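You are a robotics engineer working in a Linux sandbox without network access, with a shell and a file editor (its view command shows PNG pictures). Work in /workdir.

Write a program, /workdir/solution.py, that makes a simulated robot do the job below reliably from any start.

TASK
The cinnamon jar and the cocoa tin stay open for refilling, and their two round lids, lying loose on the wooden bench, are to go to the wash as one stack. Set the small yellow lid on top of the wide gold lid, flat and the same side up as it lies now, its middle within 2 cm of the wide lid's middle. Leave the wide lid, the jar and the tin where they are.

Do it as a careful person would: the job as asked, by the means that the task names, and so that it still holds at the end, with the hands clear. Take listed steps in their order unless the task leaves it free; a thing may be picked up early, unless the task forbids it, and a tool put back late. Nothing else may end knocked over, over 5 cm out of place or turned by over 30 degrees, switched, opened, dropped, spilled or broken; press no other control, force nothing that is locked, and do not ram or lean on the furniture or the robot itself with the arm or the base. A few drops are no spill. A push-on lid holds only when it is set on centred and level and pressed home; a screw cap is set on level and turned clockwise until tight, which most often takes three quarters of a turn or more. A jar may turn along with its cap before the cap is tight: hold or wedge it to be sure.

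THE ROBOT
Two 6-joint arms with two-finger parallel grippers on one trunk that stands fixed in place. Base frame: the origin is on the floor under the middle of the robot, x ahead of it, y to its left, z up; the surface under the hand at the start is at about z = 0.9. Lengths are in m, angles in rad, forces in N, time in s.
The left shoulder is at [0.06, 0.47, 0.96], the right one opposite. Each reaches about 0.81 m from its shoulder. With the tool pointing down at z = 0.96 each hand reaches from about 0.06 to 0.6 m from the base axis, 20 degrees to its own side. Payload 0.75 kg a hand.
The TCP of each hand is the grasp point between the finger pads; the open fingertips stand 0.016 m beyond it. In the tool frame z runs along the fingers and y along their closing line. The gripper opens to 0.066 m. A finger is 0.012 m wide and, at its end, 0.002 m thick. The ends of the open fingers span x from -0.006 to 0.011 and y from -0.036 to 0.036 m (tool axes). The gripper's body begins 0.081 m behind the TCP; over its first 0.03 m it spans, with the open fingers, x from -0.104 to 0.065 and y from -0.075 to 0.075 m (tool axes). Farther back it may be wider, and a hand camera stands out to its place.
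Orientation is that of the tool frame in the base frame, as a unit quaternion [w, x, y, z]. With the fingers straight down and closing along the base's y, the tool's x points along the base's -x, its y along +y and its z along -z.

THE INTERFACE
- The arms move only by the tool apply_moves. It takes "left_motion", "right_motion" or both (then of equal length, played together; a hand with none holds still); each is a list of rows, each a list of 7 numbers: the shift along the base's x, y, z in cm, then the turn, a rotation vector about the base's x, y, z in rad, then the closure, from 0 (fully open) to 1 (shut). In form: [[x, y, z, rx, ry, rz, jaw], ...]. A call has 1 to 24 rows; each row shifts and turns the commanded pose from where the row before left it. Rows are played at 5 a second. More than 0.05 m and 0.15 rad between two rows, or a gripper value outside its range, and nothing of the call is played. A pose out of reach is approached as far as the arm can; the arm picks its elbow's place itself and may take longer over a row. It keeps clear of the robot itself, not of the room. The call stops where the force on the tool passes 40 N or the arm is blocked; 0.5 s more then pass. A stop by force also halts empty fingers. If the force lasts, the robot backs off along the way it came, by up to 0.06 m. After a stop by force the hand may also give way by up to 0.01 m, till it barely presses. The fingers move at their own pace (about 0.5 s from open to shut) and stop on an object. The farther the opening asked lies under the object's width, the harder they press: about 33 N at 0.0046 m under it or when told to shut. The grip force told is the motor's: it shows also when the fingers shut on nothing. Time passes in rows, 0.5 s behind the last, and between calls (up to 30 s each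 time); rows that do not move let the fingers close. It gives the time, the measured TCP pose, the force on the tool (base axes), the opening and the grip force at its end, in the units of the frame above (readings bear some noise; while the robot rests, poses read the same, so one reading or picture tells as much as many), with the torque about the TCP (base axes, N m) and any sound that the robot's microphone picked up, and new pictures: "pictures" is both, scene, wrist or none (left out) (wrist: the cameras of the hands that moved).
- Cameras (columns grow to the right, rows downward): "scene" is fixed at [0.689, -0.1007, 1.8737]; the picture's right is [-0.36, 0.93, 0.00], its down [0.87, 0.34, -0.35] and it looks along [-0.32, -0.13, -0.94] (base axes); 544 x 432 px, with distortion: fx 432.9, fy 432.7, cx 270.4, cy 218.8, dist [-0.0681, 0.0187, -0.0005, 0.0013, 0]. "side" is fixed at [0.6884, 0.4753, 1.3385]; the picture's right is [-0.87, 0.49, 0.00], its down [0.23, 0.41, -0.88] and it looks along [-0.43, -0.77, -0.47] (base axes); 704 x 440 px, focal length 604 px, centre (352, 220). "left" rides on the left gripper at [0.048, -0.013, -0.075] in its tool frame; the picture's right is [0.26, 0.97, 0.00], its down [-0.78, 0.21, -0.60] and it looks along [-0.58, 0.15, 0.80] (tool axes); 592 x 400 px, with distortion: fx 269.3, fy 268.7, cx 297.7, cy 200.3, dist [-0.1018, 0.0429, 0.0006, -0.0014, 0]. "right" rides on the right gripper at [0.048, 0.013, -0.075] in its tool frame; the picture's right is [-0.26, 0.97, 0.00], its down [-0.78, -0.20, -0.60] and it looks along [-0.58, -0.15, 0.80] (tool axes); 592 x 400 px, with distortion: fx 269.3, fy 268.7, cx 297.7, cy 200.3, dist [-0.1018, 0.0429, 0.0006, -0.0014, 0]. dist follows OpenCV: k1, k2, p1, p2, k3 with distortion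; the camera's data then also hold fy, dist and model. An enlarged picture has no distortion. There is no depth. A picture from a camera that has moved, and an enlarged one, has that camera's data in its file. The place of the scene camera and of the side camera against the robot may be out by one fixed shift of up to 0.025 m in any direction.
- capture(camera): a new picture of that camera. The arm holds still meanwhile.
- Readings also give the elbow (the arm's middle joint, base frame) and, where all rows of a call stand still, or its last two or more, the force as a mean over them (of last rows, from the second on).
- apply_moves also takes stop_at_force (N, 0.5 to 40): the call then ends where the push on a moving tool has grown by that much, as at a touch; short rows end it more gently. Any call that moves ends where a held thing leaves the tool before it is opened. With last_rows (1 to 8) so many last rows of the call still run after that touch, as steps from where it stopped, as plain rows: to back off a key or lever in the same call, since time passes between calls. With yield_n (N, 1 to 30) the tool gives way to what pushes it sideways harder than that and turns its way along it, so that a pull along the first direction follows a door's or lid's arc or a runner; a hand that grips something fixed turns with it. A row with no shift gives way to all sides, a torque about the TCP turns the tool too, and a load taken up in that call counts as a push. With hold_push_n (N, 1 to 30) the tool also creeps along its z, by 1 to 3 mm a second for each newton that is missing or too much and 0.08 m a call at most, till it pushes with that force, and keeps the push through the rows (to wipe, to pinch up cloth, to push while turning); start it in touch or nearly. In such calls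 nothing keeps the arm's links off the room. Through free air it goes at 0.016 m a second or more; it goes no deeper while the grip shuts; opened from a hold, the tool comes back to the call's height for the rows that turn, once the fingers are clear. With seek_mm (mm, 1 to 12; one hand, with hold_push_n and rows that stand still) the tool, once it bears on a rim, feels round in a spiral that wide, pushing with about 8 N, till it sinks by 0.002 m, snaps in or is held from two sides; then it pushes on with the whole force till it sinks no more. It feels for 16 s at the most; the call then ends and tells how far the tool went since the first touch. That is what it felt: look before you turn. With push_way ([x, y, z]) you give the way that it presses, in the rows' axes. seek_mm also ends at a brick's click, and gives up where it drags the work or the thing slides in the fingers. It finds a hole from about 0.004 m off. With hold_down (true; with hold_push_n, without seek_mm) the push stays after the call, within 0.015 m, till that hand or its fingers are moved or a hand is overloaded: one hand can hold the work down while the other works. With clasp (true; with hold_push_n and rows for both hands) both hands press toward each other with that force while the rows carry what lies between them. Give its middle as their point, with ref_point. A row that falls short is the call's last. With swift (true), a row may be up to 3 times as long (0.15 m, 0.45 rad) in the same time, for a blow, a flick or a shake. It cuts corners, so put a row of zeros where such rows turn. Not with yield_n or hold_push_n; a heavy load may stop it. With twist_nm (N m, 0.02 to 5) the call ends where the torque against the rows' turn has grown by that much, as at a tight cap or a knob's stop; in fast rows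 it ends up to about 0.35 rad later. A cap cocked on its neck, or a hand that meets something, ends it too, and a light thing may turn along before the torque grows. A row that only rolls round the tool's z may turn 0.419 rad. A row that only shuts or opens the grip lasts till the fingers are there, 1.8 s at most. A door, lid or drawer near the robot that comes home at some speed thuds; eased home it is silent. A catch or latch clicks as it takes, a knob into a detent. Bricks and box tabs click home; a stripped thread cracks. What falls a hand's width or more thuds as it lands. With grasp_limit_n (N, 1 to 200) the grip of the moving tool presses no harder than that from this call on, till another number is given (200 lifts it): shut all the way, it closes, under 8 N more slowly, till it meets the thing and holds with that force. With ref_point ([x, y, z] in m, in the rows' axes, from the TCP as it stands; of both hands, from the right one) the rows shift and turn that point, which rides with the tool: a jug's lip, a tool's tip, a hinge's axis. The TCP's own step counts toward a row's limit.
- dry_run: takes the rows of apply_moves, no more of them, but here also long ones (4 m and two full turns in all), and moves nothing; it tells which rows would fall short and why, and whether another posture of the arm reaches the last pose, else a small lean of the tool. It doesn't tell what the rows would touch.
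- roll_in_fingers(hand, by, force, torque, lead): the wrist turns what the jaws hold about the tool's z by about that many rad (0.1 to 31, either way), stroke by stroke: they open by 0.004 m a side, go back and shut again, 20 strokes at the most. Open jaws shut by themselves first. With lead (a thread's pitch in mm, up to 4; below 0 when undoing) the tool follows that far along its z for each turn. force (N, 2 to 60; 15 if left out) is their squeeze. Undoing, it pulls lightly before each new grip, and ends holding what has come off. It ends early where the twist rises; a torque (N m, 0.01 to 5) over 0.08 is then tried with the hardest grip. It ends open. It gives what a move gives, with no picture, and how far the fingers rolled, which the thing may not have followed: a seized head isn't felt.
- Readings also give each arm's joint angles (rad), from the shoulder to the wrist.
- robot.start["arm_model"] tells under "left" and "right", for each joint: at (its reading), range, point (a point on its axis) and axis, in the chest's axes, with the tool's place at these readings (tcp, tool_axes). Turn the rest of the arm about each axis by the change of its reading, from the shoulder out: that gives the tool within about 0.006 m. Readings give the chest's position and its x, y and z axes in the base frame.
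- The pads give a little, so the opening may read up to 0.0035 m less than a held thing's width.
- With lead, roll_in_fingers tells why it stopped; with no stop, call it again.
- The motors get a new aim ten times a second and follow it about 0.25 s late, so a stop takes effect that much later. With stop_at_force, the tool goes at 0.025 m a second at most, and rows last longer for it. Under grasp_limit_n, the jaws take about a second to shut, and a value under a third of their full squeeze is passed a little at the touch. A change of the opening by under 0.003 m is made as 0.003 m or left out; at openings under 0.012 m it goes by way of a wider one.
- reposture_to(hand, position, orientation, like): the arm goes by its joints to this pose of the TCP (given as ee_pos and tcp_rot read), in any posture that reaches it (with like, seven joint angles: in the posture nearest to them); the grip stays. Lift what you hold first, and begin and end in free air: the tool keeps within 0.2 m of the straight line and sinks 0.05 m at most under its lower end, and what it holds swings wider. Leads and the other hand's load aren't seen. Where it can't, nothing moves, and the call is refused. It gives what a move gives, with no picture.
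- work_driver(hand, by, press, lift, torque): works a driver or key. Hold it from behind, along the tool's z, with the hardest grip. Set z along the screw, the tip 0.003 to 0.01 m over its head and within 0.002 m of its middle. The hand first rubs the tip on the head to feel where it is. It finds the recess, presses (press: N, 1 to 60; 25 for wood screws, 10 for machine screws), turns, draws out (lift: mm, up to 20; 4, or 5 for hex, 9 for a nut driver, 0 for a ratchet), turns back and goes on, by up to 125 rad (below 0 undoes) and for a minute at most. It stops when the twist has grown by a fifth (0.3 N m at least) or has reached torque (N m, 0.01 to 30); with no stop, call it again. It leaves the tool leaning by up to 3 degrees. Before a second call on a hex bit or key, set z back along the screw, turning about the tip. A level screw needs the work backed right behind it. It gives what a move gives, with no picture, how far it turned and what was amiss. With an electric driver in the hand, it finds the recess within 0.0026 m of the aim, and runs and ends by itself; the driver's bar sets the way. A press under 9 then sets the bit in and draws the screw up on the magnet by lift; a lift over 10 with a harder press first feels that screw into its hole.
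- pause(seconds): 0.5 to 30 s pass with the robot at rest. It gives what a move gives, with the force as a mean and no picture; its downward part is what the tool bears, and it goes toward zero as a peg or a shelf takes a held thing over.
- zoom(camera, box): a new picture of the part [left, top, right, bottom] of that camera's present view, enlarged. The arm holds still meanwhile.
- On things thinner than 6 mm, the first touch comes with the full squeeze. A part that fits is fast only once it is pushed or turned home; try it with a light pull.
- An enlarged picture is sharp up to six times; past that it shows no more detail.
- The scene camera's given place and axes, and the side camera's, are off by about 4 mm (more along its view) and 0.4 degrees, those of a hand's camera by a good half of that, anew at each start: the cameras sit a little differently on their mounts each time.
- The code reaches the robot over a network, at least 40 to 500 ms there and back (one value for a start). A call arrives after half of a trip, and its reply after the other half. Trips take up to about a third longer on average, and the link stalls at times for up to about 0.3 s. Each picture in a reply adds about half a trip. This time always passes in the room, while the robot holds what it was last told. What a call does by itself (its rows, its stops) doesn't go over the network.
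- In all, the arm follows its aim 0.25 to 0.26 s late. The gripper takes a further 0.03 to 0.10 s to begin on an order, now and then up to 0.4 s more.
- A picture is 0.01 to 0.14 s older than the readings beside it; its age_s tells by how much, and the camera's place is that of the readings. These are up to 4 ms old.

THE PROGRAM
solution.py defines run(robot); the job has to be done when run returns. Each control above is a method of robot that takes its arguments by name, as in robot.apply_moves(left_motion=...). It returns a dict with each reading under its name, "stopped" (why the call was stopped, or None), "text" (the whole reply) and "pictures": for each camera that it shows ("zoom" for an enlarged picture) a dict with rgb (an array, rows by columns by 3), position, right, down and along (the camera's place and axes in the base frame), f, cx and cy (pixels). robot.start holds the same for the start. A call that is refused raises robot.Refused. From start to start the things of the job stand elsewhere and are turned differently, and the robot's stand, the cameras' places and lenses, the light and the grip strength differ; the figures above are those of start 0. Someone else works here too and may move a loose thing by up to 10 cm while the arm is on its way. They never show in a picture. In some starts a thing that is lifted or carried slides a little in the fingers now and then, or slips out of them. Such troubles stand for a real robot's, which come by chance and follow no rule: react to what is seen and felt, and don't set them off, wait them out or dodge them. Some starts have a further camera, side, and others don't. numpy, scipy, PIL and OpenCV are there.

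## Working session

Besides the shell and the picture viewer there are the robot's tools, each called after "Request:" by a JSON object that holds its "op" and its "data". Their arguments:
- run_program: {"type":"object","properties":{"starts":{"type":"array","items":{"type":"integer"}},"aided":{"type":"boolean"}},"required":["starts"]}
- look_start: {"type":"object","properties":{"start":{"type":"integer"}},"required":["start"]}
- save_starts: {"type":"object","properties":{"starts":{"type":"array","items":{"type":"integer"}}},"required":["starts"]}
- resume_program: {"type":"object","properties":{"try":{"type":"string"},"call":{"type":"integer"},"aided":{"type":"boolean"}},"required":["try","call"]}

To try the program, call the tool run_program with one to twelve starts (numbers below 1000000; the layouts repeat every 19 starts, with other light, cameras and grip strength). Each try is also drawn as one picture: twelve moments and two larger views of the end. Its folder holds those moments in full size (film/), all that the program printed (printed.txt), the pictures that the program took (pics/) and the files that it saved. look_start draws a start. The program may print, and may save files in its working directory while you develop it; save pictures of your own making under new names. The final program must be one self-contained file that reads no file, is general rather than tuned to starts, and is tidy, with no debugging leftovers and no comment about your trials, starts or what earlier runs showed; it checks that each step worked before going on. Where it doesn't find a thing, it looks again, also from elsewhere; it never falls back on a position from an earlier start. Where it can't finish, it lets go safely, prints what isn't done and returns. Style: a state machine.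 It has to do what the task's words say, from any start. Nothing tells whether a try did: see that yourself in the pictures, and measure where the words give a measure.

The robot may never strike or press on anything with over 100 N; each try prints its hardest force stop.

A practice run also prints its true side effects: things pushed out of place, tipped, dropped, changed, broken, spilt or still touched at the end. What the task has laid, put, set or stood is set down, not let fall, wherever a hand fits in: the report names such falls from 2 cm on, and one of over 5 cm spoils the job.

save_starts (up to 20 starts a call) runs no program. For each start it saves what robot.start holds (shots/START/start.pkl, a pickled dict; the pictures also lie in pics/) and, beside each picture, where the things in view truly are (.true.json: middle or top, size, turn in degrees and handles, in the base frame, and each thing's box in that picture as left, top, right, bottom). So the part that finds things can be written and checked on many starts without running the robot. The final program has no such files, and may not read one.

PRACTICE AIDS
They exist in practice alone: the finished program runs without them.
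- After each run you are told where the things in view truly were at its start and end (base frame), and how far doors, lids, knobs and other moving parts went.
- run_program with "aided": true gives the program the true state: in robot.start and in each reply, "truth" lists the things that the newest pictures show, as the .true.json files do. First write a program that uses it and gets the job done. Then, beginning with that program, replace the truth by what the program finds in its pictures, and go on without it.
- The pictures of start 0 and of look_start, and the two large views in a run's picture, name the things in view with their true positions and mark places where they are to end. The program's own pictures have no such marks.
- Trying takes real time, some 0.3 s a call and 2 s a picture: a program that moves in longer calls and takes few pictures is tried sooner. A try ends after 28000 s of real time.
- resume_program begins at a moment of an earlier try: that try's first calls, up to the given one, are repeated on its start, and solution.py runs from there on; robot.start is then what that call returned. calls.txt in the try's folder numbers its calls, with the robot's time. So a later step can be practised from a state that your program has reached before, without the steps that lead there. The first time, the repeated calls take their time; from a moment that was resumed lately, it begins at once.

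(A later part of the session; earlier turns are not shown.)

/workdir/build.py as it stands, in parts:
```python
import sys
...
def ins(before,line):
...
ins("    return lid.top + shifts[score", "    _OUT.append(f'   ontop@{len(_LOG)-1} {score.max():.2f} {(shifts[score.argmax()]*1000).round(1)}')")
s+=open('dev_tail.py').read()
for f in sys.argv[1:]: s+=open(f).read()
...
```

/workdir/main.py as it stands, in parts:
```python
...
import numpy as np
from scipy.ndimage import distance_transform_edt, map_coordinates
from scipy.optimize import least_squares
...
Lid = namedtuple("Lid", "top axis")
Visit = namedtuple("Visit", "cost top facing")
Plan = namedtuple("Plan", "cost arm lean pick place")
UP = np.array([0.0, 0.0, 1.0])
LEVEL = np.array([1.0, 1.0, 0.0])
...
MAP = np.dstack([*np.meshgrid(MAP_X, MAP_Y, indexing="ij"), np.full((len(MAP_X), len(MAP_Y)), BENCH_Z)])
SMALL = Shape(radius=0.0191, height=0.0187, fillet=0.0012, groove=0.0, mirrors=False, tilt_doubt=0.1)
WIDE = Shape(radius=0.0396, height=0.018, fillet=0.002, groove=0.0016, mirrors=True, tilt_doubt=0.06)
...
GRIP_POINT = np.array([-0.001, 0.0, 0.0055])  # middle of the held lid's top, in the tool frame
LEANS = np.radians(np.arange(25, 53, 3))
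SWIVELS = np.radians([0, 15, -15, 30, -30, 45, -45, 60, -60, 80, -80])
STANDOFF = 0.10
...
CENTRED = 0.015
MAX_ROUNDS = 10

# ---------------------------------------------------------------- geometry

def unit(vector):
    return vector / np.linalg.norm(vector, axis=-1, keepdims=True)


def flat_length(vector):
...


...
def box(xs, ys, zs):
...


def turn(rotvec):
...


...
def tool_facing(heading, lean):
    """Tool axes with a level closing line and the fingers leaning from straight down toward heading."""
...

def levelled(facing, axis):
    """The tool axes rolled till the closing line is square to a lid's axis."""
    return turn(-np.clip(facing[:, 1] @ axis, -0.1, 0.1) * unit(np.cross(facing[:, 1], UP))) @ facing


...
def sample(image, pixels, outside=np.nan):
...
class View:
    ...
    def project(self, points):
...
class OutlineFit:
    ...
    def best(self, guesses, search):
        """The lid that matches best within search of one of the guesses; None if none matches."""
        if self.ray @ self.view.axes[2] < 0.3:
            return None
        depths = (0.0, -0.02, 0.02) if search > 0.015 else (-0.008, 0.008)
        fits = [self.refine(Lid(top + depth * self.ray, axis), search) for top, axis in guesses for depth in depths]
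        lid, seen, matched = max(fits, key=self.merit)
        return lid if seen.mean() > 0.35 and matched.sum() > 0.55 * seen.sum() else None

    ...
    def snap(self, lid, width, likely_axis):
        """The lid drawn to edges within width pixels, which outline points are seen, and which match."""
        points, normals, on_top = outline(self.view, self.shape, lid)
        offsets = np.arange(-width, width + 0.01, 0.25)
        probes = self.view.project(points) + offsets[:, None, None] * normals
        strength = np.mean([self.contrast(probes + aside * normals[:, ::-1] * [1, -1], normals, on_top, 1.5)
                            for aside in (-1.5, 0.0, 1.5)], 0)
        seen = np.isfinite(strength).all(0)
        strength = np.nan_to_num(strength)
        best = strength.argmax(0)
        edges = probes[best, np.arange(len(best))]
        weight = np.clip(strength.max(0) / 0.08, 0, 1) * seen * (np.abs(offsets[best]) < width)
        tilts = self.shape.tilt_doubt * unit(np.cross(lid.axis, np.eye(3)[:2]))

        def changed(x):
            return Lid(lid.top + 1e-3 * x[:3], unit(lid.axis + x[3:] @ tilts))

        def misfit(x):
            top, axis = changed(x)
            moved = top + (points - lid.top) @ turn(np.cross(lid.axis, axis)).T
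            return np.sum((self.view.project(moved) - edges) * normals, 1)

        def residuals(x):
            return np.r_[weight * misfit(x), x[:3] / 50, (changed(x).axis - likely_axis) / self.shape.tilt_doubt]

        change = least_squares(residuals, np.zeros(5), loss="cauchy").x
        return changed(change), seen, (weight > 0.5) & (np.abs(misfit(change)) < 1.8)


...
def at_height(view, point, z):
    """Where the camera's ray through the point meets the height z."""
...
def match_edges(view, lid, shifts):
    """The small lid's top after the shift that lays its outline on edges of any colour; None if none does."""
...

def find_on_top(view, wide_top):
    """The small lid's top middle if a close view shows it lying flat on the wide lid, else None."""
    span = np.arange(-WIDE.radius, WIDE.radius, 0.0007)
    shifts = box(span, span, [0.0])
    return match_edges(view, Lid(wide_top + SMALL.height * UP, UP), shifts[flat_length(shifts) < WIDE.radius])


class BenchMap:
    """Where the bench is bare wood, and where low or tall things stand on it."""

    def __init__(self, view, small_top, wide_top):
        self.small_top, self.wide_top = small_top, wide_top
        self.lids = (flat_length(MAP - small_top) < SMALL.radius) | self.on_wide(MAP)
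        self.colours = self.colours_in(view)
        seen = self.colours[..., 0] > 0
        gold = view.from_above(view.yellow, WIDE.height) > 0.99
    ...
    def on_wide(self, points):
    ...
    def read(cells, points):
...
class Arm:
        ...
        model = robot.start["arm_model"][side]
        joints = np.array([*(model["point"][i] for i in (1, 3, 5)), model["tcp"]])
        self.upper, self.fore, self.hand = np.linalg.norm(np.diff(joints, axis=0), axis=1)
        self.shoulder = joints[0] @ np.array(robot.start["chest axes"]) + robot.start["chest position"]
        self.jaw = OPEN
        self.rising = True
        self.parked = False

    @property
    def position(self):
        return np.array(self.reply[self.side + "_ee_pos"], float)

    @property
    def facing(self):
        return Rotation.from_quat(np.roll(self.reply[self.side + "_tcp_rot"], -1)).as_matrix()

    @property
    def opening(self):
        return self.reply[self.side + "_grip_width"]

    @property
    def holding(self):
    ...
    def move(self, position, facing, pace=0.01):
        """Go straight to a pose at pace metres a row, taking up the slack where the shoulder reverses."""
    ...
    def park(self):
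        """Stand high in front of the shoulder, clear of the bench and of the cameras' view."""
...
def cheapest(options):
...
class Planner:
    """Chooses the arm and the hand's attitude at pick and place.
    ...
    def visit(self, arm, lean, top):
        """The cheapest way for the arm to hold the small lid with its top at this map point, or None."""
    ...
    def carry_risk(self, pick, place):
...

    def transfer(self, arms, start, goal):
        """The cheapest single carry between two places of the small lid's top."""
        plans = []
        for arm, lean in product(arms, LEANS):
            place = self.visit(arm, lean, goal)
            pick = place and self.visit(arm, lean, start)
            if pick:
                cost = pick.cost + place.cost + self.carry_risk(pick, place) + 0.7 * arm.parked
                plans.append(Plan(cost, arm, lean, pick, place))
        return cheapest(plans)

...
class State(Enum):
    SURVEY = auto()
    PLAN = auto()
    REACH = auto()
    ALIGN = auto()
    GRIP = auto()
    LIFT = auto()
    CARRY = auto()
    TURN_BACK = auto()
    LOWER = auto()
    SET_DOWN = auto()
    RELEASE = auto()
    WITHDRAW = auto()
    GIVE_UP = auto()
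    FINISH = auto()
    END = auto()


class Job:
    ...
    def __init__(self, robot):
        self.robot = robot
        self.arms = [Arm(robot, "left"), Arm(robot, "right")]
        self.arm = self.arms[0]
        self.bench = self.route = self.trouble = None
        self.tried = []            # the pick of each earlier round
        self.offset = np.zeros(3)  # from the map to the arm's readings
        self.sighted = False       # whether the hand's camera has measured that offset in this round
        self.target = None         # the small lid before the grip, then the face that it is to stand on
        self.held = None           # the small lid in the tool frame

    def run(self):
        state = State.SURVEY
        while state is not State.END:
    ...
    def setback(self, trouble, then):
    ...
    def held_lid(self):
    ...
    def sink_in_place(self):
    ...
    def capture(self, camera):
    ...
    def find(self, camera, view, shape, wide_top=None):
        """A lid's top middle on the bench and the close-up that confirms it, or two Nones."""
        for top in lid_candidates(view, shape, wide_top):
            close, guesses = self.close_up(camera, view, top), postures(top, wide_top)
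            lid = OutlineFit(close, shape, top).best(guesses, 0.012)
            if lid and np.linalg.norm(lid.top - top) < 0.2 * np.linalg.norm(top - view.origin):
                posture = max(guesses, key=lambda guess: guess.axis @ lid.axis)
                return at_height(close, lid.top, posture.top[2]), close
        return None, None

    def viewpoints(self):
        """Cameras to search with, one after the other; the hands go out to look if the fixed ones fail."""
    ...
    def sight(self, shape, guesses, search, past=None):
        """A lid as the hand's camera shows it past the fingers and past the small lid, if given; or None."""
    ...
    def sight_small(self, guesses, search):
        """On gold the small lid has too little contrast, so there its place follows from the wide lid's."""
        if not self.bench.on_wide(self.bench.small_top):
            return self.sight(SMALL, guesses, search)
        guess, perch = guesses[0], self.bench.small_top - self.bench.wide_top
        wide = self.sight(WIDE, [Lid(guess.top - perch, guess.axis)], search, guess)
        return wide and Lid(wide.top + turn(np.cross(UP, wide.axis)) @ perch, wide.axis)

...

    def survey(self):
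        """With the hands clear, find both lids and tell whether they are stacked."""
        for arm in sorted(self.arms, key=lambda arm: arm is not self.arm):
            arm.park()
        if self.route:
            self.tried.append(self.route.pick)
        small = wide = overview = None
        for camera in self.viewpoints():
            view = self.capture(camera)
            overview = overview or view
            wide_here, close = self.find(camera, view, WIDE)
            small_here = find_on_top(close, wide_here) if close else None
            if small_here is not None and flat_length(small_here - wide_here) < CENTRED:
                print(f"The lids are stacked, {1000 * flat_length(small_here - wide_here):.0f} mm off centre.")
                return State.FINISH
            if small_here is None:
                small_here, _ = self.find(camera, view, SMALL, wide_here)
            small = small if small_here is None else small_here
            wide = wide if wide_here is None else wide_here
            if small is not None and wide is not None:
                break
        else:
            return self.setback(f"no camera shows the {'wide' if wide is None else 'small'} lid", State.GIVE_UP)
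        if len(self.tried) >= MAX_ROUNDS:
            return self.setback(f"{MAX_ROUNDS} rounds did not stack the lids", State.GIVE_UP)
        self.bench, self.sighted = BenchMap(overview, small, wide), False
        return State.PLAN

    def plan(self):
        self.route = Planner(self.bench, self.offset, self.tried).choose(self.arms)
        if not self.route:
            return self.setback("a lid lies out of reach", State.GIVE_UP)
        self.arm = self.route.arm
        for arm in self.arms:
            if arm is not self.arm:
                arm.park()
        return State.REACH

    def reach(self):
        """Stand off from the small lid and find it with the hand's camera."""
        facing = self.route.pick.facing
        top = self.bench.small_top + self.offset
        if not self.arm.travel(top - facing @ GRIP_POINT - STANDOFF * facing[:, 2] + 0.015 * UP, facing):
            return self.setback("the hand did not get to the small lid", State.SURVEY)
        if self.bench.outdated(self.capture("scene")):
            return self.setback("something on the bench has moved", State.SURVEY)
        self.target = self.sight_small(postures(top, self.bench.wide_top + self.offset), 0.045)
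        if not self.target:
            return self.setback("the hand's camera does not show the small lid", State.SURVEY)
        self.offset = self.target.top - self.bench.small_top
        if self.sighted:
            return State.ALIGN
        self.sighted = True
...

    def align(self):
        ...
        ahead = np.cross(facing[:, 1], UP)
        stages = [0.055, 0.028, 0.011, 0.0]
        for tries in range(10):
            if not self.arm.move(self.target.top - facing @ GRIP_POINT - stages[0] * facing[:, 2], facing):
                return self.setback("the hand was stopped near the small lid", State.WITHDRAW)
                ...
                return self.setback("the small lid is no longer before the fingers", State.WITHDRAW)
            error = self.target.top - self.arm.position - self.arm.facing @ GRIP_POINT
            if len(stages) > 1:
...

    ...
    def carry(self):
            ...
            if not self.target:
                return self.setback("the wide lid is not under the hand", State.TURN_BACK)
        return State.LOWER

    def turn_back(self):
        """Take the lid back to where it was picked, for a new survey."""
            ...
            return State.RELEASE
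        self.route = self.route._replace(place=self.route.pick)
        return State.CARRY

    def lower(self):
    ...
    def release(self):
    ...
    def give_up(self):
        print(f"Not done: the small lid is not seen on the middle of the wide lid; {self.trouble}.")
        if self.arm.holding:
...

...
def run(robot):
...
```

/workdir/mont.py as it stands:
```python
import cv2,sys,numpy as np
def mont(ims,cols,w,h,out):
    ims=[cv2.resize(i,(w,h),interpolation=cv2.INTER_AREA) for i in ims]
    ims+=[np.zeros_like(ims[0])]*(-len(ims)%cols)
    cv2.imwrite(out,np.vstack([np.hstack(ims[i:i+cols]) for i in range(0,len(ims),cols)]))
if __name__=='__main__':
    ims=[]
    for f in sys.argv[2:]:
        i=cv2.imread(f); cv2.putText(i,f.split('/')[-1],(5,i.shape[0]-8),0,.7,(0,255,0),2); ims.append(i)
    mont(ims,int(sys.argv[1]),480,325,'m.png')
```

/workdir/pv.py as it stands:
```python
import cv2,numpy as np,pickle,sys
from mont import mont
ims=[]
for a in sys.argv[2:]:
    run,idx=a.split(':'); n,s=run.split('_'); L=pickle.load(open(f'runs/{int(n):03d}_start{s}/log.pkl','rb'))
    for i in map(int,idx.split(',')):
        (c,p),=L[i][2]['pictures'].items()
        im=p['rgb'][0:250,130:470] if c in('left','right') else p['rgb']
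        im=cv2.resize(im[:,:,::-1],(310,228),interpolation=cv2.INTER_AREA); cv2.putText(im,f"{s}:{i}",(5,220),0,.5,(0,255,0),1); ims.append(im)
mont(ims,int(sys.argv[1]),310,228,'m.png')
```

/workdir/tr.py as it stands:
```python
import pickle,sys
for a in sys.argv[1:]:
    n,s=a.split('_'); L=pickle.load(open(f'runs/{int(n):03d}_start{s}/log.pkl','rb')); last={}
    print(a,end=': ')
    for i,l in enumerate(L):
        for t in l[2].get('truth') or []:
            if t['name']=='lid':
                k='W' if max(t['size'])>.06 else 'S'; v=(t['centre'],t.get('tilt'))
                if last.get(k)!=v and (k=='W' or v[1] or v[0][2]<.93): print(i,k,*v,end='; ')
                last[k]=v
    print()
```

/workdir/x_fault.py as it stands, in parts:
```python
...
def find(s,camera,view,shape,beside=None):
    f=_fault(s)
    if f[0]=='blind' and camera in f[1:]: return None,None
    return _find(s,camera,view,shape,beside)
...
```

Request:
{"op": "run_program", "data": {"starts": [22,23,24,25,26,28,5056], "aided": true}}

```text
start 22: the program ran to its end; ended at 128 s after 87 calls; force stops 0; side effects: none; picture: runs/011_start22/film.png
truly, at the start (base frame, m): lid middle [0.4, -0.14, 0.909], turned -90.0 degrees; lid middle [0.48, 0.03, 0.909], turned -90.0 degrees; cinnamon jar middle [0.359, 0.191, 0.95], turned -21.0 degrees; cocoa tin middle [0.566, -0.27, 0.963], turned -48.0 degrees; cinnamon roll middle [0.411, -0.449, 0.931]; kitchen scale tare button middle [0.597, -0.159, 0.919], slid to -0.0 (shut 0.0, open 0.002); cinnamon roll middle [0.544, -0.446, 0.932]; utensil drawer middle [0.471, 0.05, 0.765], slid to 0.0 (shut 0.0, open 0.38); kitchen scale middle [0.68, -0.1, 0.909], turned -87.0 degrees; cinnamon roll middle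 [0.419, -0.568, 0.93]; cinnamon roll middle [0.542, -0.568, 0.929]; cinnamon roll middle [0.687, -0.443, 0.931]; dinner plate middle [0.685, 0.155, 0.912], turned -90.0 degrees
truly, at the end (base frame, m): lid middle [0.475, 0.026, 0.927], turned 54.0 degrees; lid middle [0.48, 0.03, 0.909], turned -90.0 degrees; cinnamon roll middle [0.411, -0.449, 0.931]; cinnamon roll middle [0.419, -0.568, 0.93]; cinnamon jar middle [0.359, 0.191, 0.95], turned -21.0 degrees; cinnamon roll middle [0.544, -0.446, 0.932]; cinnamon roll middle [0.415, -0.695, 0.932]; cinnamon roll middle [0.542, -0.568, 0.929]; cocoa tin middle [0.566, -0.27, 0.963], turned -48.0 degrees; dial middle [0.59, 0.55, 0.948], turned to 0.0 degrees (shut 0.0, open 355.0); kitchen timer middle [0.59, 0.55, 0.917], turned -80.0 degrees; measuring jug middle [0.64, 0.4, 0.972], turned 110.0 degrees; cinnamon roll middle [0.549, -0.682, 0.933]
truly, parts that move: kitchen scale tare button slides from 0 (shut) to 2 (open) mm: -0 at the start, -0 to -0 on the way, -0 at the end; utensil drawer slides from 0 (shut) to 380 (open) mm: 0 at the start, 0 to 0 on the way, 0 at the end; dial turns from 0 (shut) to 355 (open) degrees: 0 at the start, 0 to 0 on the way, 0 at the end
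The lids are stacked, 6 mm off centre.

start 23: the program ran to its end; ended at 137 s after 89 calls; force stops 0; side effects: none; picture: runs/011_start23/film.png
truly, at the start (base frame, m): lid middle [0.45, -0.14, 0.909], turned -90.0 degrees; lid middle [0.53, 0.03, 0.909], turned -90.0 degrees; cinnamon jar middle [0.404, 0.186, 0.95], turned 156.0 degrees; utensil drawer middle [0.521, 0.05, 0.765], slid to 0.0 (shut 0.0, open 0.38); cocoa tin middle [0.595, -0.296, 0.963], turned -150.0 degrees; cinnamon roll middle [0.461, -0.449, 0.931]; kitchen scale tare button middle [0.647, -0.159, 0.919], slid to -0.0 (shut 0.0, open 0.002)
truly, at the end (base frame, m): lid middle [0.532, 0.029, 0.927], turned -100.0 degrees; lid middle [0.531, 0.03, 0.909], turned -89.0 degrees; cinnamon roll middle [0.461, -0.449, 0.931]; cinnamon roll middle [0.469, -0.568, 0.93]; cinnamon jar middle [0.404, 0.186, 0.95], turned 156.0 degrees; cinnamon roll middle [0.594, -0.446, 0.932]; cinnamon roll middle [0.465, -0.695, 0.932]; cocoa tin middle [0.595, -0.296, 0.963], turned -150.0 degrees; cinnamon roll middle [0.592, -0.568, 0.929]; dial middle [0.64, 0.55, 0.948], turned to 0.0 degrees (shut 0.0, open 355.0)
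truly, parts that move: utensil drawer slides from 0 (shut) to 380 (open) mm: 0 at the start, 0 to 0 on the way, 0 at the end; kitchen scale tare button slides from 0 (shut) to 2 (open) mm: -0 at the start, -0 to -0 on the way, -0 at the end; dial turns from 0 (shut) to 355 (open) degrees: 0 at the start, 0 to 0 on the way, 0 at the end
The lids are stacked, 1 mm off centre.

start 24: the program ran to its end; ended at 110 s after 88 calls; force stops 0; side effects: none; picture: runs/011_start24/film.png
truly, at the start (base frame, m): lid middle [0.45, -0.14, 0.909], turned -90.0 degrees; lid middle [0.53, 0.03, 0.909], turned -90.0 degrees; cinnamon jar middle [0.421, 0.242, 0.95], turned 0.0 degrees; cinnamon roll middle [0.461, -0.449, 0.931]; kitchen scale tare button middle [0.647, -0.16, 0.919], slid to -0.0 (shut 0.0, open 0.002); utensil drawer middle [0.521, 0.05, 0.765], slid to 0.0 (shut 0.0, open 0.38); cinnamon roll middle [0.594, -0.447, 0.932]
truly, at the end (base frame, m): lid middle [0.529, 0.029, 0.927], turned 20.0 degrees; lid middle [0.53, 0.03, 0.909], turned -90.0 degrees; cinnamon roll middle [0.461, -0.449, 0.931]; cinnamon jar middle [0.421, 0.242, 0.95], turned 0.0 degrees; cinnamon roll middle [0.469, -0.568, 0.93]; cinnamon roll middle [0.594, -0.447, 0.932]; cinnamon roll middle [0.465, -0.695, 0.932]; cinnamon roll middle [0.592, -0.568, 0.929]; dial middle [0.64, 0.55, 0.948], turned to 0.0 degrees (shut 0.0, open 355.0)
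truly, parts that move: kitchen scale tare button slides from 0 (shut) to 2 (open) mm: -0 at the start, -0 to -0 on the way, -0 at the end; utensil drawer slides from 0 (shut) to 380 (open) mm: 0 at the start, 0 to 0 on the way, 0 at the end; dial turns from 0 (shut) to 355 (open) degrees: 0 at the start, 0 to 0 on the way, 0 at the end; induction plate heat dial turns from 210 (shut) to 0 (open) degrees: 210 at the start, 210 to 210 on the way, 210 at the end
The lids are stacked, 3 mm off centre.

start 25: the program ran to its end; ended at 102 s after 72 calls; force stops 0; side effects: none; picture: runs/011_start25/film.png
truly, at the start (base frame, m): lid middle [0.45, -0.09, 0.909], turned -90.0 degrees; lid middle [0.53, 0.08, 0.909], turned -90.0 degrees; cinnamon jar middle [0.495, 0.267, 0.95], turned -175.0 degrees; cocoa tin middle [0.594, -0.219, 0.963], turned -45.0 degrees; cinnamon roll middle [0.461, -0.399, 0.931]; kitchen scale tare button middle [0.647, -0.109, 0.919], slid to -0.0 (shut 0.0, open 0.002); cinnamon roll middle [0.594, -0.396, 0.932]; utensil drawer middle [0.521, 0.1, 0.765], slid to 0.0 (shut 0.0, open 0.38); cinnamon roll middle [0.469, -0.518, 0.93]
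truly, at the end (base frame, m): lid middle [0.532, 0.079, 0.927], turned -54.0 degrees; lid middle [0.53, 0.08, 0.909], turned -90.0 degrees; cinnamon roll middle [0.461, -0.399, 0.931]; cinnamon roll middle [0.469, -0.518, 0.93]; cinnamon jar middle [0.495, 0.267, 0.95], turned -175.0 degrees; cinnamon roll middle [0.465, -0.645, 0.932]; cinnamon roll middle [0.594, -0.396, 0.932]; cinnamon roll middle [0.592, -0.518, 0.929]; cocoa tin middle [0.594, -0.219, 0.963], turned -45.0 degrees; cinnamon roll middle [0.599, -0.632, 0.933]; cinnamon roll middle [0.455, -0.767, 0.929]
truly, parts that move: kitchen scale tare button slides from 0 (shut) to 2 (open) mm: -0 at the start, -0 to -0 on the way, -0 at the end; utensil drawer slides from 0 (shut) to 380 (open) mm: 0 at the start, 0 to 0 on the way, 0 at the end
The lids are stacked, 1 mm off centre.

start 26: the program ran to its end; ended at 111 s after 98 calls; force stops 0; side effects: none; picture: runs/011_start26/film.png
truly, at the start (base frame, m): lid middle [0.5, -0.09, 0.909], turned -90.0 degrees; lid middle [0.58, 0.08, 0.909], turned -90.0 degrees; cinnamon roll middle [0.511, -0.399, 0.931]; cinnamon roll middle [0.644, -0.396, 0.932]; cinnamon jar middle [0.579, 0.322, 0.95], turned -177.0 degrees; kitchen scale tare button middle [0.697, -0.109, 0.919], slid to -0.0 (shut 0.0, open 0.002); cinnamon roll middle [0.519, -0.518, 0.93]
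truly, at the end (base frame, m): lid middle [0.581, 0.083, 0.927], turned -60.0 degrees; lid middle [0.58, 0.08, 0.909], turned -90.0 degrees; cinnamon roll middle [0.511, -0.399, 0.931]; cinnamon roll middle [0.519, -0.518, 0.93]; cinnamon jar middle [0.579, 0.322, 0.95], turned -177.0 degrees; cinnamon roll middle [0.515, -0.645, 0.932]; cinnamon roll middle [0.644, -0.396, 0.932]; cinnamon roll middle [0.642, -0.518, 0.929]
truly, parts that move: kitchen scale tare button slides from 0 (shut) to 2 (open) mm: -0 at the start, -0 to -0 on the way, -0 at the end; utensil drawer slides from 0 (shut) to 380 (open) mm: 0 at the start, 0 to 0 on the way, 0 at the end
Setback: the wide lid is not under the hand.
The lids are stacked, 3 mm off centre.

start 28: the program ran to its end; ended at 120 s after 89 calls; force stops 0; side effects: none; picture: runs/011_start28/film.png
truly, at the start (base frame, m): lid middle [0.45, -0.14, 0.909], turned -90.0 degrees; lid middle [0.53, 0.03, 0.909], turned -90.0 degrees; cinnamon jar middle [0.375, 0.245, 0.95], turned -91.0 degrees; cinnamon roll middle [0.461, -0.449, 0.931]; kitchen scale tare button middle [0.647, -0.159, 0.919], slid to -0.0 (shut 0.0, open 0.002); cinnamon roll middle [0.594, -0.446, 0.932]; cocoa tin middle [0.686, -0.281, 0.963], turned 96.0 degrees; cinnamon roll middle [0.469, -0.568, 0.93]; utensil drawer middle [0.521, 0.05, 0.765], slid to 0.0 (shut 0.0, open 0.38); cinnamon roll middle [0.592, -0.568, 0.929]; kitchen scale middle [0.73, -0.1, 0.909], turned -87.0 degrees
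truly, at the end (base frame, m): lid middle [0.529, 0.031, 0.927], turned -74.0 degrees; lid middle [0.53, 0.03, 0.909], turned -90.0 degrees; cinnamon jar middle [0.375, 0.245, 0.95], turned -91.0 degrees; cinnamon roll middle [0.461, -0.449, 0.931]; cinnamon roll middle [0.469, -0.568, 0.93]; cinnamon roll middle [0.594, -0.446, 0.932]; cinnamon roll middle [0.465, -0.695, 0.932]; cinnamon roll middle [0.592, -0.568, 0.929]
truly, parts that move: kitchen scale tare button slides from 0 (shut) to 2 (open) mm: -0 at the start, -0 to -0 on the way, -0 at the end; utensil drawer slides from 0 (shut) to 380 (open) mm: 0 at the start, 0 to 0 on the way, 0 at the end; dial turns from 0 (shut) to 355 (open) degrees: 0 at the start, 0 to 0 on the way, 0 at the end
The lids are stacked, 1 mm off centre.

start 5056: the program ran to its end; ended at 150 s after 99 calls; force stops 0; side effects: none; picture: runs/011_start5056/film.png
truly, at the start (base frame, m): lid middle [0.45, -0.09, 0.909], turned -90.0 degrees; lid middle [0.53, 0.08, 0.909], turned -90.0 degrees; cinnamon jar middle [0.476, 0.224, 0.95], turned 85.0 degrees; cinnamon roll middle [0.461, -0.399, 0.931]; cocoa tin middle [0.628, -0.245, 0.963], turned 91.0 degrees; kitchen scale tare button middle [0.647, -0.11, 0.919], slid to -0.0 (shut 0.0, open 0.002); utensil drawer middle [0.521, 0.1, 0.765], slid to 0.0 (shut 0.0, open 0.38)
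truly, at the end (base frame, m): lid middle [0.529, 0.078, 0.927], turned -54.0 degrees; lid middle [0.53, 0.08, 0.909], turned -90.0 degrees; cinnamon roll middle [0.461, -0.399, 0.931]; cinnamon roll middle [0.469, -0.518, 0.93]; cinnamon jar middle [0.476, 0.224, 0.95], turned 85.0 degrees; cinnamon roll middle [0.465, -0.645, 0.932]; cinnamon roll middle [0.594, -0.397, 0.932]; cinnamon roll middle [0.592, -0.518, 0.929]; cocoa tin middle [0.628, -0.245, 0.963], turned 91.0 degrees; cinnamon roll middle [0.599, -0.632, 0.933]; cinnamon roll middle [0.455, -0.767, 0.929]
truly, parts that move: kitchen scale tare button slides from 0 (shut) to 2 (open) mm: -0 at the start, -0 to -0 on the way, -0 at the end; utensil drawer slides from 0 (shut) to 380 (open) mm: 0 at the start, 0 to 0 on the way, 0 at the end; induction plate heat dial turns from 210 (shut) to 0 (open) degrees: 210 at the start, 210 to 210 on the way, 210 at the end
The lids are stacked, 2 mm off centre.
```

```bash
cd /workdir && python3 tr.py 11_22 11_23 11_24 | sed 's/; /\n/g' | awk '$1>=42 || /:/' | tr '\n' ';' | sed 's/11_/\n11_/g'; echo; grep -h "lean\|ontop" runs/011_start{22,23,24,25,5056}/out.txt | cut -c1-100; python3 st.py 11
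```

```text
11_22: 0 S [0.4, -0.14, 0.909] 0;65 S [0.44, -0.072, 0.91] 179;66 S [0.44, -0.072, 0.939] 179;67 S [0.441, -0.072, 0.946] 179;68 S [0.442, -0.072, 0.946] 179;69 S [0.455, -0.028, 0.95] 177;70 S [0.455, -0.028, 0.95] 176;71 S [0.455, -0.027, 0.95] 176;72 S [0.467, 0.015, 0.95] 175;75 S [0.47, 0.025, 0.94] 179;76 S [0.47, 0.025, 0.939] 179;77 S [0.47, 0.026, 0.94] 179;78 S [0.475, 0.026, 0.929] 179;80 S [0.475, 0.026, 0.927] 180;
11_23: 0 S [0.45, -0.14, 0.909] 0;42 S [0.508, -0.021, 0.948] 2;43 S [0.508, -0.017, 0.919] 37;70 W [0.531, 0.03, 0.909] 0;71 S [0.509, -0.018, 0.936] 36;72 S [0.509, -0.016, 0.948] 37;74 S [0.524, 0.021, 0.959] 39;77 S [0.521, 0.026, 0.951] 39;79 S [0.521, 0.026, 0.95] 39;80 S [0.523, 0.023, 0.94] 39;82 S [0.532, 0.029, 0.927] 0;
11_24: 0 S [0.45, -0.14, 0.909] 0;66 S [0.483, -0.076, 0.909] 180;67 S [0.485, -0.077, 0.934] 179;68 S [0.485, -0.075, 0.949] 180;70 S [0.5, -0.033, 0.949] 179;73 S [0.52, 0.017, 0.943] 178;76 S [0.524, 0.029, 0.937] 179;79 S [0.529, 0.028, 0.93] 180;81 S [0.529, 0.029, 0.927] 180;
   ontop@8 0.38 [-20.7   6.6   0. ]
 right lean 34 cost 0.70 (0.00 0.00) to [0.501 0.025 0.937] off [0. 0. 0.] cpu 0.0
 right lean 31 cost 0.00 (0.00 0.00) to [0.501 0.025 0.937] off [-0.025  0.003 -0.011] cpu 0.1
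   ontop@30 0.68 [-2.5  2.4 -0.3]
   ontop@33 0.70 [ 1.   1.8 -2. ]
   ontop@36 0.72 [0.  0.  0.5]
   ontop@47 0.38 [-20.7   6.6   0. ]
 right lean 31 cost 0.70 (0.00 0.00) to [0.501 0.025 0.937] off [-0.017 -0.003 -0.004] cpu 0.1
 right lean 28 cost 0.00 (0.00 0.00) to [0.501 0.025 0.937] off [-0.027 -0.003 -0.005] cpu 0.1
   ontop@70 0.79 [ 1.5  5.4 -4.4]
   ontop@73 0.81 [-2.  -0.9  0.5]
   ontop@76 0.86 [ 0.4 -0.3 -0. ]
   ontop@87 0.96 [-3.9 -3.9  0. ]
   ontop@8 0.38 [-20.7   1.7   0. ]
 right lean 37 cost 0.93 (0.09 0.13) to [0.534 0.017 0.937] off [0. 0. 0.] cpu 0.0
 right lean 37 cost 0.18 (0.09 0.09) to [0.534 0.017 0.937] off [-0.009  0.004 -0.004] cpu 0.0
   ontop@33 0.79 [ 2.5  0.2 -1.5]
   ontop@36 0.72 [-2.5 -0.3  1. ]
   ontop@39 0.81 [-1.4 -1.4 -0.5]
   ontop@50 0.40 [-20.7   1.7   0. ]
 right lean 37 cost 1.07 (0.26 0.11) to [0.534 0.017 0.937] off [-0.002  0.001 -0.001] cpu 0.0
 right lean 37 cost 0.55 (0.25 0.30) to [0.534 0.017 0.937] off [-0.002  0.01  -0.004] cpu 0.1
   ontop@75 0.89 [ 1.1 -1.  -2. ]
   ontop@78 0.90 [ 1.4  1.5 -1.5]
   ontop@89 0.87 [-1.1 -0.4  0. ]
   ontop@8 0.33 [-8.8 20.6  0. ]
 right lean 40 cost 1.28 (0.20 0.39) to [0.528 0.042 0.937] off [0. 0. 0.] cpu 0.0
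 right lean 37 cost 0.26 (0.09 0.17) to [0.528 0.042 0.937] off [ 0.002 -0.019 -0.002] cpu 0.0
   ontop@31 0.72 [ 1.3 -1.5 -1.5]
   ontop@34 0.76 [ 0.   0.  -0.5]
   ontop@37 0.76 [-1.7 -1.1  1.5]
   ontop@48 0.33 [-8.8 19.9  0. ]
 right lean 40 cost 1.09 (0.20 0.20) to [0.528 0.042 0.937] off [ 0.007 -0.02   0.   ] cpu 0.0
 right lean 37 cost 0.29 (0.09 0.19) to [0.528 0.042 0.937] off [ 0.002 -0.019  0.   ] cpu 0.0
   ontop@71 0.87 [ 1.1 -1.1 -2. ]
   ontop@74 0.92 [0. 0. 0.]
   ontop@77 0.88 [ 0.4 -0.3 -0. ]
   ontop@88 0.97 [-1.8 -1.8  0. ]
   ontop@13 0.36 [-23.5  -4.6   0. ]
   ontop@18 0.35 [-10.9 -14.4   0. ]
 right lean 46 cost 3.69 (1.10 1.39) to [0.525 0.074 0.937] off [0. 0. 0.] cpu 0.0
 right lean 49 cost 3.70 (1.79 1.41) to [0.525 0.074 0.937] off [-0.008  0.016  0.002] cpu 0.0
   ontop@44 0.79 [ 1.3 -1.5 -1.5]
   ontop@47 0.83 [-2.  -1.   0.5]
   ontop@50 0.82 [0. 0. 0.]
   ontop@53 0.81 [0.  0.  0.5]
   ontop@69 0.83 [ 0.3 -0.4  0. ]
   ontop@8 0.39 [ 9.4 16.4  0. ]
   ontop@31 0.68 [ 0.7 -1.4 -0.9]
   ontop@34 0.72 [ 0.1 -0.5  0. ]
   ontop@36 0.78 [-2.   0.3  1.5]
   ontop@38 0.82 [ 2.   0.2 -1. ]
   ontop@48 0.38 [-11.6  19.2   0. ]
 right lean 46 cost 4.25 (2.21 1.34) to [0.522 0.093 0.937] off [ 0.008 -0.013 -0.001] cpu 0.0
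 right lean 49 cost 4.25 (2.92 1.33) to [0.522 0.093 0.937] off [ 0.012 -0.009  0.008] cpu 0.0
   ontop@71 0.82 [-0.1 -1.   1.5]
   ontop@74 0.86 [-2.   0.3  0.5]
   ontop@77 0.86 [ 2.2 -0.2 -0.5]
   ontop@80 0.73 [-1.9 -0.8  0.5]
   ontop@83 0.80 [-0.4  0.3 -0.5]
   ontop@86 0.81 [2.1 0.9 0.1]
   ontop@99 0.91 [-1.8 -1.1  0. ]
011_start22 ('right', '28') Ssup 0.89 | d -4.3 -0.6 -0.8 | errz 4. spare 87 Wsup 0.90 seen 0.48 | gap0 16.8 end 0.8 0.6 -0.1 -2.9 F 28
011_start23 ('right', '37') Ssup 0.73 | d -3.2 -1.9 -2.9 | errz 9. spare 43 Wsup 0.86 seen 0.58 | gap0 19.9 end 1. -0.1 -0.1 -0.1 F 30
011_start24 ('right', '37') Ssup 0.8 | d -2.3 1.1 -0. | errz 4.7 spare 88 Wsup 0.85 seen 0.57 | gap0 14.1 end -0.1 0.2 0. 0.7 F 28
011_start25 ('right', '49') Ssup 0.86 | d 11.6 -15.7 -4.8 | errz -0.7 spare 146 Wsup 0.75 seen 0.60 | gap0 18.5 end 0. 1.6 -0.1 -0.3 F 33
011_start26 ('left', '46') Ssup 0.84 | d 1.9 2.8 2.7 | errz 1.1 spare 48 Wsup 0.84 seen 0.55 | gap0 15.6 end -0. -2.6 -0.2 -1.5 F 35
011_start28 ('left', '28') Ssup 0.96 | d -0.1 0.3 0.2 | errz -8.1 spare 39 Wsup 0.81 seen 0.52 | gap0 19.5 end 0.1 -0.5 0. -2.2 F 32
011_start5056 ('right', '49') Ssup 0.91 | d -4.6 -3.6 -5.8 | errz 2.4 spare 154 Wsup 0.76 seen 0.55 | gap0 19.9 end -1.3 -0.4 -0. -0.5 F 29
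```

```bash
cd /workdir && grep -h "fit@.* S " runs/011_start22/out.txt | cut -c1-30 | tr '\n' ' '; echo; grep -h "fit@.* S " runs/011_start24/out.txt | cut -c1-30 | tr '\n' ' '; python3 - <<'EOF'
import re,subprocess
a=[]
for s in (22,24):
    i=re.findall(r'fit@(\d+) S ',open(f'runs/011_start{s}/out.txt').read()); k=[n for n,x in enumerate(i) if int(x)>45][0]
    a.append(f'11_{s}:'+','.join([i[0],i[2],i[k],i[k+2],i[k+3]]))
subprocess.run(['python3','pv.py','5']+a)
EOF
```

```text
   fit@9 S seen 1.00 sup 0.99     fit@14 S seen 0.53 sup 0.92    fit@17 S seen 1.00 sup 0.96    fit@19 S seen 1.00 sup 0.98    fit@21 S seen 1.00 sup 0.98    fit@23 S seen 1.00 sup 1.00    fit@25 S seen 1.00 sup 0.93    fit@48 S seen 1.00 sup 0.99    fit@53 S seen 1.00 sup 0.97    fit@56 S seen 1.00 sup 1.00    fit@58 S seen 1.00 sup 0.99    fit@60 S seen 1.00 sup 0.99    fit@62 S seen 1.00 sup 0.95    fit@64 S seen 1.00 sup 0.89 
   fit@9 S seen 1.00 sup 0.86     fit@14 S seen 1.00 sup 1.00    fit@17 S seen 1.00 sup 0.98    fit@19 S seen 1.00 sup 0.95    fit@21 S seen 1.00 sup 0.98    fit@23 S seen 1.00 sup 0.97    fit@25 S seen 1.00 sup 0.98    fit@49 S seen 1.00 sup 0.92    fit@54 S seen 1.00 sup 1.00    fit@57 S seen 1.00 sup 0.99    fit@59 S seen 1.00 sup 0.94    fit@61 S seen 1.00 sup 0.92    fit@63 S seen 1.00 sup 0.85    fit@65 S seen 1.00 sup 0.80 
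```

View /workdir/m.png

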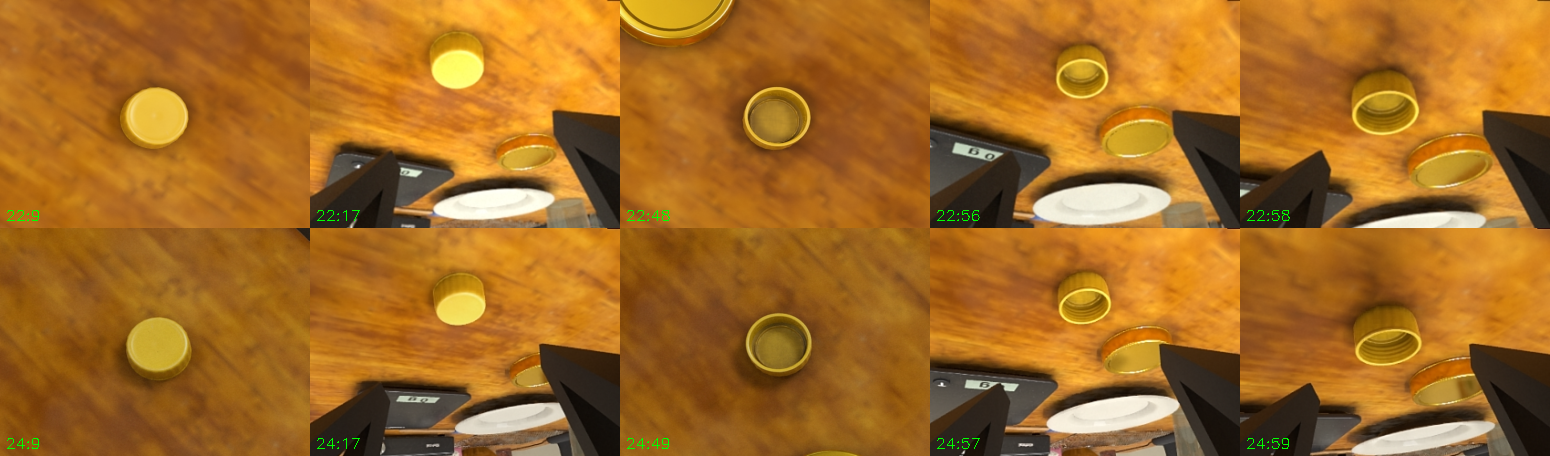

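```bash
cd /workdir && cp main.py main_v2.py && python3 - <<'EOF'
s=open('/workdir/main.py').read()
def rep(a,b):
    global s
    assert s.count(a)==1,(s.count(a),a)
    s=s.replace(a,b)
def between(a,b,new):
    global s
    i=s.index(a); j=s.index(b,i) if b else len(s); s=s[:i]+new+s[j:]
rep("from scipy.ndimage","from scipy.linalg import null_space\nfrom scipy.ndimage")
rep("unit(np.cross(lid.axis, np.eye(3)[:2]))","null_space([lid.axis]).T")
rep("    return turn(-np.clip(facing[:, 1] @ axis, -0.1, 0.1) * unit(np.cross(facing[:, 1], UP))) @ facing\n",
'''    roll = np.clip(facing[:, 1] @ axis, -0.1, 0.1) * axis[2]
    return turn(-roll * unit(np.cross(facing[:, 1], UP))) @ facing


def middle_of(lid):
    return lid.top - SMALL.height / 2 * lid.axis
''')
rep('"""The tool axes rolled till the closing line is square to a lid\'s axis."""','"""The tool axes rolled till the closing line is square to the axis of a lying lid."""')
rep("SWIVELS =","TIP_LEANS = np.radians([49, 42])  # before and after half a roll; together they tip the lid by a quarter turn\nSWIVELS =")
rep('''class BenchMap:''','''def hollow_side_up(view, lid):
    """Whether the small lid shows its shaded inside within a bright rim."""
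    angles = np.linspace(0, 2 * np.pi, 36, endpoint=False)
    ring = SMALL.radius * np.c_[np.cos(angles), np.sin(angles)] @ null_space([lid.axis]).T
    inside, rim = (sample(view.rgb[..., 1], view.project(lid.top + np.multiply.outer(scales, ring)), 0.0)
                   for scales in ([0.5, 0.6, 0.7], [0.82, 0.88, 0.94, 1.0]))
    return bool(np.median(inside) < 0.8 * np.median(rim.max(0)))


class BenchMap:''')
between("    def transfer(self","\n\n# ------",'''    def transfer(self, arms, start, goal, leans=LEANS):
        """The cheapest single carry between two places of the small lid's top."""
        plans = []
        for arm, lean in product(arms, leans):
            place = self.visit(arm, lean, goal)
            pick = place and self.visit(arm, lean, start)
            if pick:
                cost = pick.cost + place.cost + self.carry_risk(pick, place) + 0.7 * arm.parked
                plans.append(Plan(cost, arm, lean, pick, place))
        return cheapest(plans)

    def bare_spots(self):
        """Free places for the small lid's top, near its way to the wide lid."""
        spots = (MAP + SMALL.height * UP)[::20, ::20][self.bench.room[::20, ::20] > 0.06]
        to_small, to_wide = flat_length(spots - self.bench.small_top), flat_length(spots - self.bench.wide_top)
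        apart = (to_small > 0.04) & (to_wide > 0.12)
        return spots[apart][np.argsort((to_small + to_wide)[apart])[:12]]

    def to_stack(self, arms):
        """A carry onto the wide lid or, where that is out of reach or tight, to a bare spot on the way."""
        small_top, stack_top = self.bench.small_top, self.bench.wide_top + SMALL.height * UP
        options = [self.transfer(arms, small_top, stack_top)]
        if options[0] and options[0].cost < 5:
            return options[0]
        for spot in self.bare_spots():
            first, second = self.transfer(arms, small_top, spot), self.transfer(arms, spot, stack_top)
            if first and second:
                options.append(first._replace(cost=first.cost + second.cost + 1.5))
        return cheapest(options)

    def to_turn_over(self, arms):
        """A carry to a bare spot where the lid can be tipped."""
        return cheapest(self.transfer(arms, self.bench.small_top, spot, TIP_LEANS[:1]) for spot in self.bare_spots())
''')
rep("    TURN_BACK = auto()\n","    TURN_BACK = auto()\n    TIP = auto()\n")
rep("        self.held = None           # the small lid in the tool frame\n",
'''        self.held = None           # the small lid in the tool frame
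        self.first_side = None     # whether the small lid lay hollow side up when first seen
        self.tips = 0              # quarter turns that it needs to lie that way again
''')
rep('''        """A lid's top middle on the bench and the close-up that confirms it, or two Nones."""''','''        """A lid on the bench, confirmed by a close-up; or None."""''')
rep('''                return at_height(close, lid.top, posture.top[2]), close
        return None, None
''','''                return Sighting(at_height(close, lid.top, posture.top[2]), posture.axis, close)
        return None
''')
rep('Visit = namedtuple','Sighting = namedtuple("Sighting", "top axis view")\nVisit = namedtuple')
between("def find_on_top(","def hollow_side_up",'''def find_on_top(wide):
    """The small lid if the wide lid's close-up shows it lying flat on it, else None."""
    span = np.arange(-WIDE.radius, WIDE.radius, 0.0007)
    shifts = box(span, span, [0.0])
    top = match_edges(wide.view, Lid(wide.top + SMALL.height * UP, UP), shifts[flat_length(shifts) < WIDE.radius])
    return None if top is None else Sighting(top, UP, wide.view)


''')
rep("def hollow_side_up(view, lid):","def hollow_side_up(lid):")
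rep("sample(view.rgb[..., 1], view.project(lid.top + np.multiply","sample(lid.view.rgb[..., 1], lid.view.project(lid.top + np.multiply")
between("    def survey(self","        if not self.route:",'''    def survey(self):
        """With the hands clear, find both lids and tell whether they are stacked."""
        for arm in sorted(self.arms, key=lambda arm: arm is not self.arm):
            arm.park()
        small = wide = overview = None
        for camera in self.viewpoints():
            view = self.capture(camera)
            overview = overview or view
            wide_here = self.find(camera, view, WIDE)
            on_top = wide_here and find_on_top(wide_here)
            small = on_top or self.find(camera, view, SMALL, wide_here and wide_here.top) or small
            wide = wide_here or wide
            if small and wide:
                break
        else:
            return self.setback(f"no camera shows the {'small' if wide else 'wide'} lid lying", State.GIVE_UP)
        if self.first_side is None:
            self.first_side = hollow_side_up(small)
        self.tips = 0 if hollow_side_up(small) == self.first_side else 2
        if on_top and not self.tips and flat_length(small.top - wide.top) < CENTRED:
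            print(f"The lids are stacked, {1000 * flat_length(small.top - wide.top):.0f} mm off centre.")
            return State.FINISH
        if self.route:
            self.tried.append(self.route.pick)
        if len(self.tried) >= MAX_ROUNDS:
            return self.setback(f"{MAX_ROUNDS} rounds did not stack the lids", State.GIVE_UP)
        self.bench, self.sighted = BenchMap(overview, small.top, wide.top), False
        return self.setback("the small lid has turned over", State.PLAN) if self.tips else State.PLAN

    def plan(self):
        planner = Planner(self.bench, self.offset, self.tried)
        self.route = planner.to_turn_over(self.arms) if self.tips else planner.to_stack(self.arms)
''')
rep('''        stages = [0.055, 0.028, 0.011, 0.0]
''','''        grip_point = GRIP_POINT - SMALL.height / 2 * UP @ facing
        stages = [0.055, 0.028, 0.011, 0.0]
''')
rep("self.arm.move(self.target.top - facing @ GRIP_POINT - stages","self.arm.move(middle_of(self.target) - facing @ grip_point - stages")
rep("error = self.target.top - self.arm.position - self.arm.facing @ GRIP_POINT","error = middle_of(self.target) - self.arm.position - self.arm.facing @ grip_point")
rep('''        self.offset = self.target.top - self.bench.small_top
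        self.held =''','''        if self.route.place is not self.route.pick:
            self.offset = self.target.top - self.bench.small_top
        self.held =''')
rep('''under the hand", State.TURN_BACK)
        return State.LOWER
''','''under the hand", State.TURN_BACK)
        aslant = 0.35 < self.held_lid().axis[2] < 0.94
        return State.TIP if self.tips and not aslant else State.LOWER
''')
rep('''        self.route = self.route._replace(place=self.route.pick)
        return State.CARRY
''','''        self.route, self.tips = self.route._replace(place=self.route.pick), 0
        return State.CARRY

    def tip(self):
        """Half a roll of the leaning hand tips the lid by a quarter turn: onto its wall, then onto its other side."""
        arm, place, middle = self.arm, self.route.place, middle_of(self.held)
        spot, ahead = middle_of(self.held_lid()), unit(place.facing[:, 2] * LEVEL)
        self.tips -= 1
        rest = spot * LEVEL + (self.target.top[2] + (SMALL.radius if self.tips else SMALL.height / 2)) * UP
        steeper = tool_facing(np.arctan2(ahead[1], ahead[0]), TIP_LEANS[1])
        halfway, rolled = (steeper @ turn(-np.copysign(angle, arm.roll) * UP) for angle in (1.5, 3.04))
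        for point, facing in ((spot, steeper), (spot, halfway), (spot, rolled), (rest, rolled), (rest, rolled)):
            tipped = arm.move(point - facing @ middle, facing, pace=0.005) and arm.holding
            if not tipped:
                self.sink_in_place()
                break
        self.release()
        clear = arm.position - 0.06 * steeper[:, 2] + 0.01 * UP
        for facing in (arm.facing, halfway, place.facing):
            arm.move(clear, facing)
        if not tipped:
            return self.setback("the small lid was not tipped", State.SURVEY)
        if not self.tips:
            return State.SURVEY
        self.route = self.route._replace(pick=place)
        self.target = self.sight(SMALL, [Lid(rest - SMALL.height / 2 * ahead, -ahead)], 0.03)
        return State.ALIGN if self.target else self.setback("the small lid did not stay on its wall", State.SURVEY)
''')
rep('''        if not self.bench.on_wide(self.bench.small_top):
            return self.sight(SMALL''','''        if not self.bench.on_wide(self.route.pick.top):
            return self.sight(SMALL''')
rep('''    @property
    def holding(self):''','''    @property
    def roll(self):
        return self.reply[self.side + "_joint angles"][-1]

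    @property
    def holding(self):''')
rep("Not done: the small lid is not seen on the middle of the wide lid;","Not done: the small lid is not seen right side up on the wide lid's middle;")
open('/workdir/main.py','w').write(s)
t=open('/workdir/mkfault.py').read().replace("return None,None","return None"); open('/workdir/mkfault.py','w').write(t)
t=open('/workdir/build.py').read().replace("s+=open('dev_tail","ins('    return bool(np.median(inside)', \"    _OUT.append(f'   hollow {np.median(inside)/np.median(rim.max(0)):.2f}')\")\ns+=open('dev_tail"); open('/workdir/build.py','w').write(t)
EOF
python3 mkfault.py 22=drop,-22,-49 23=drop,-24,-55 24=drop,-24,-55 25=drop,-24,-54 26=drop,-24,-54 && python3 build.py x_fault.py && python3 -c "import solution"
```

```text
(no output)
```

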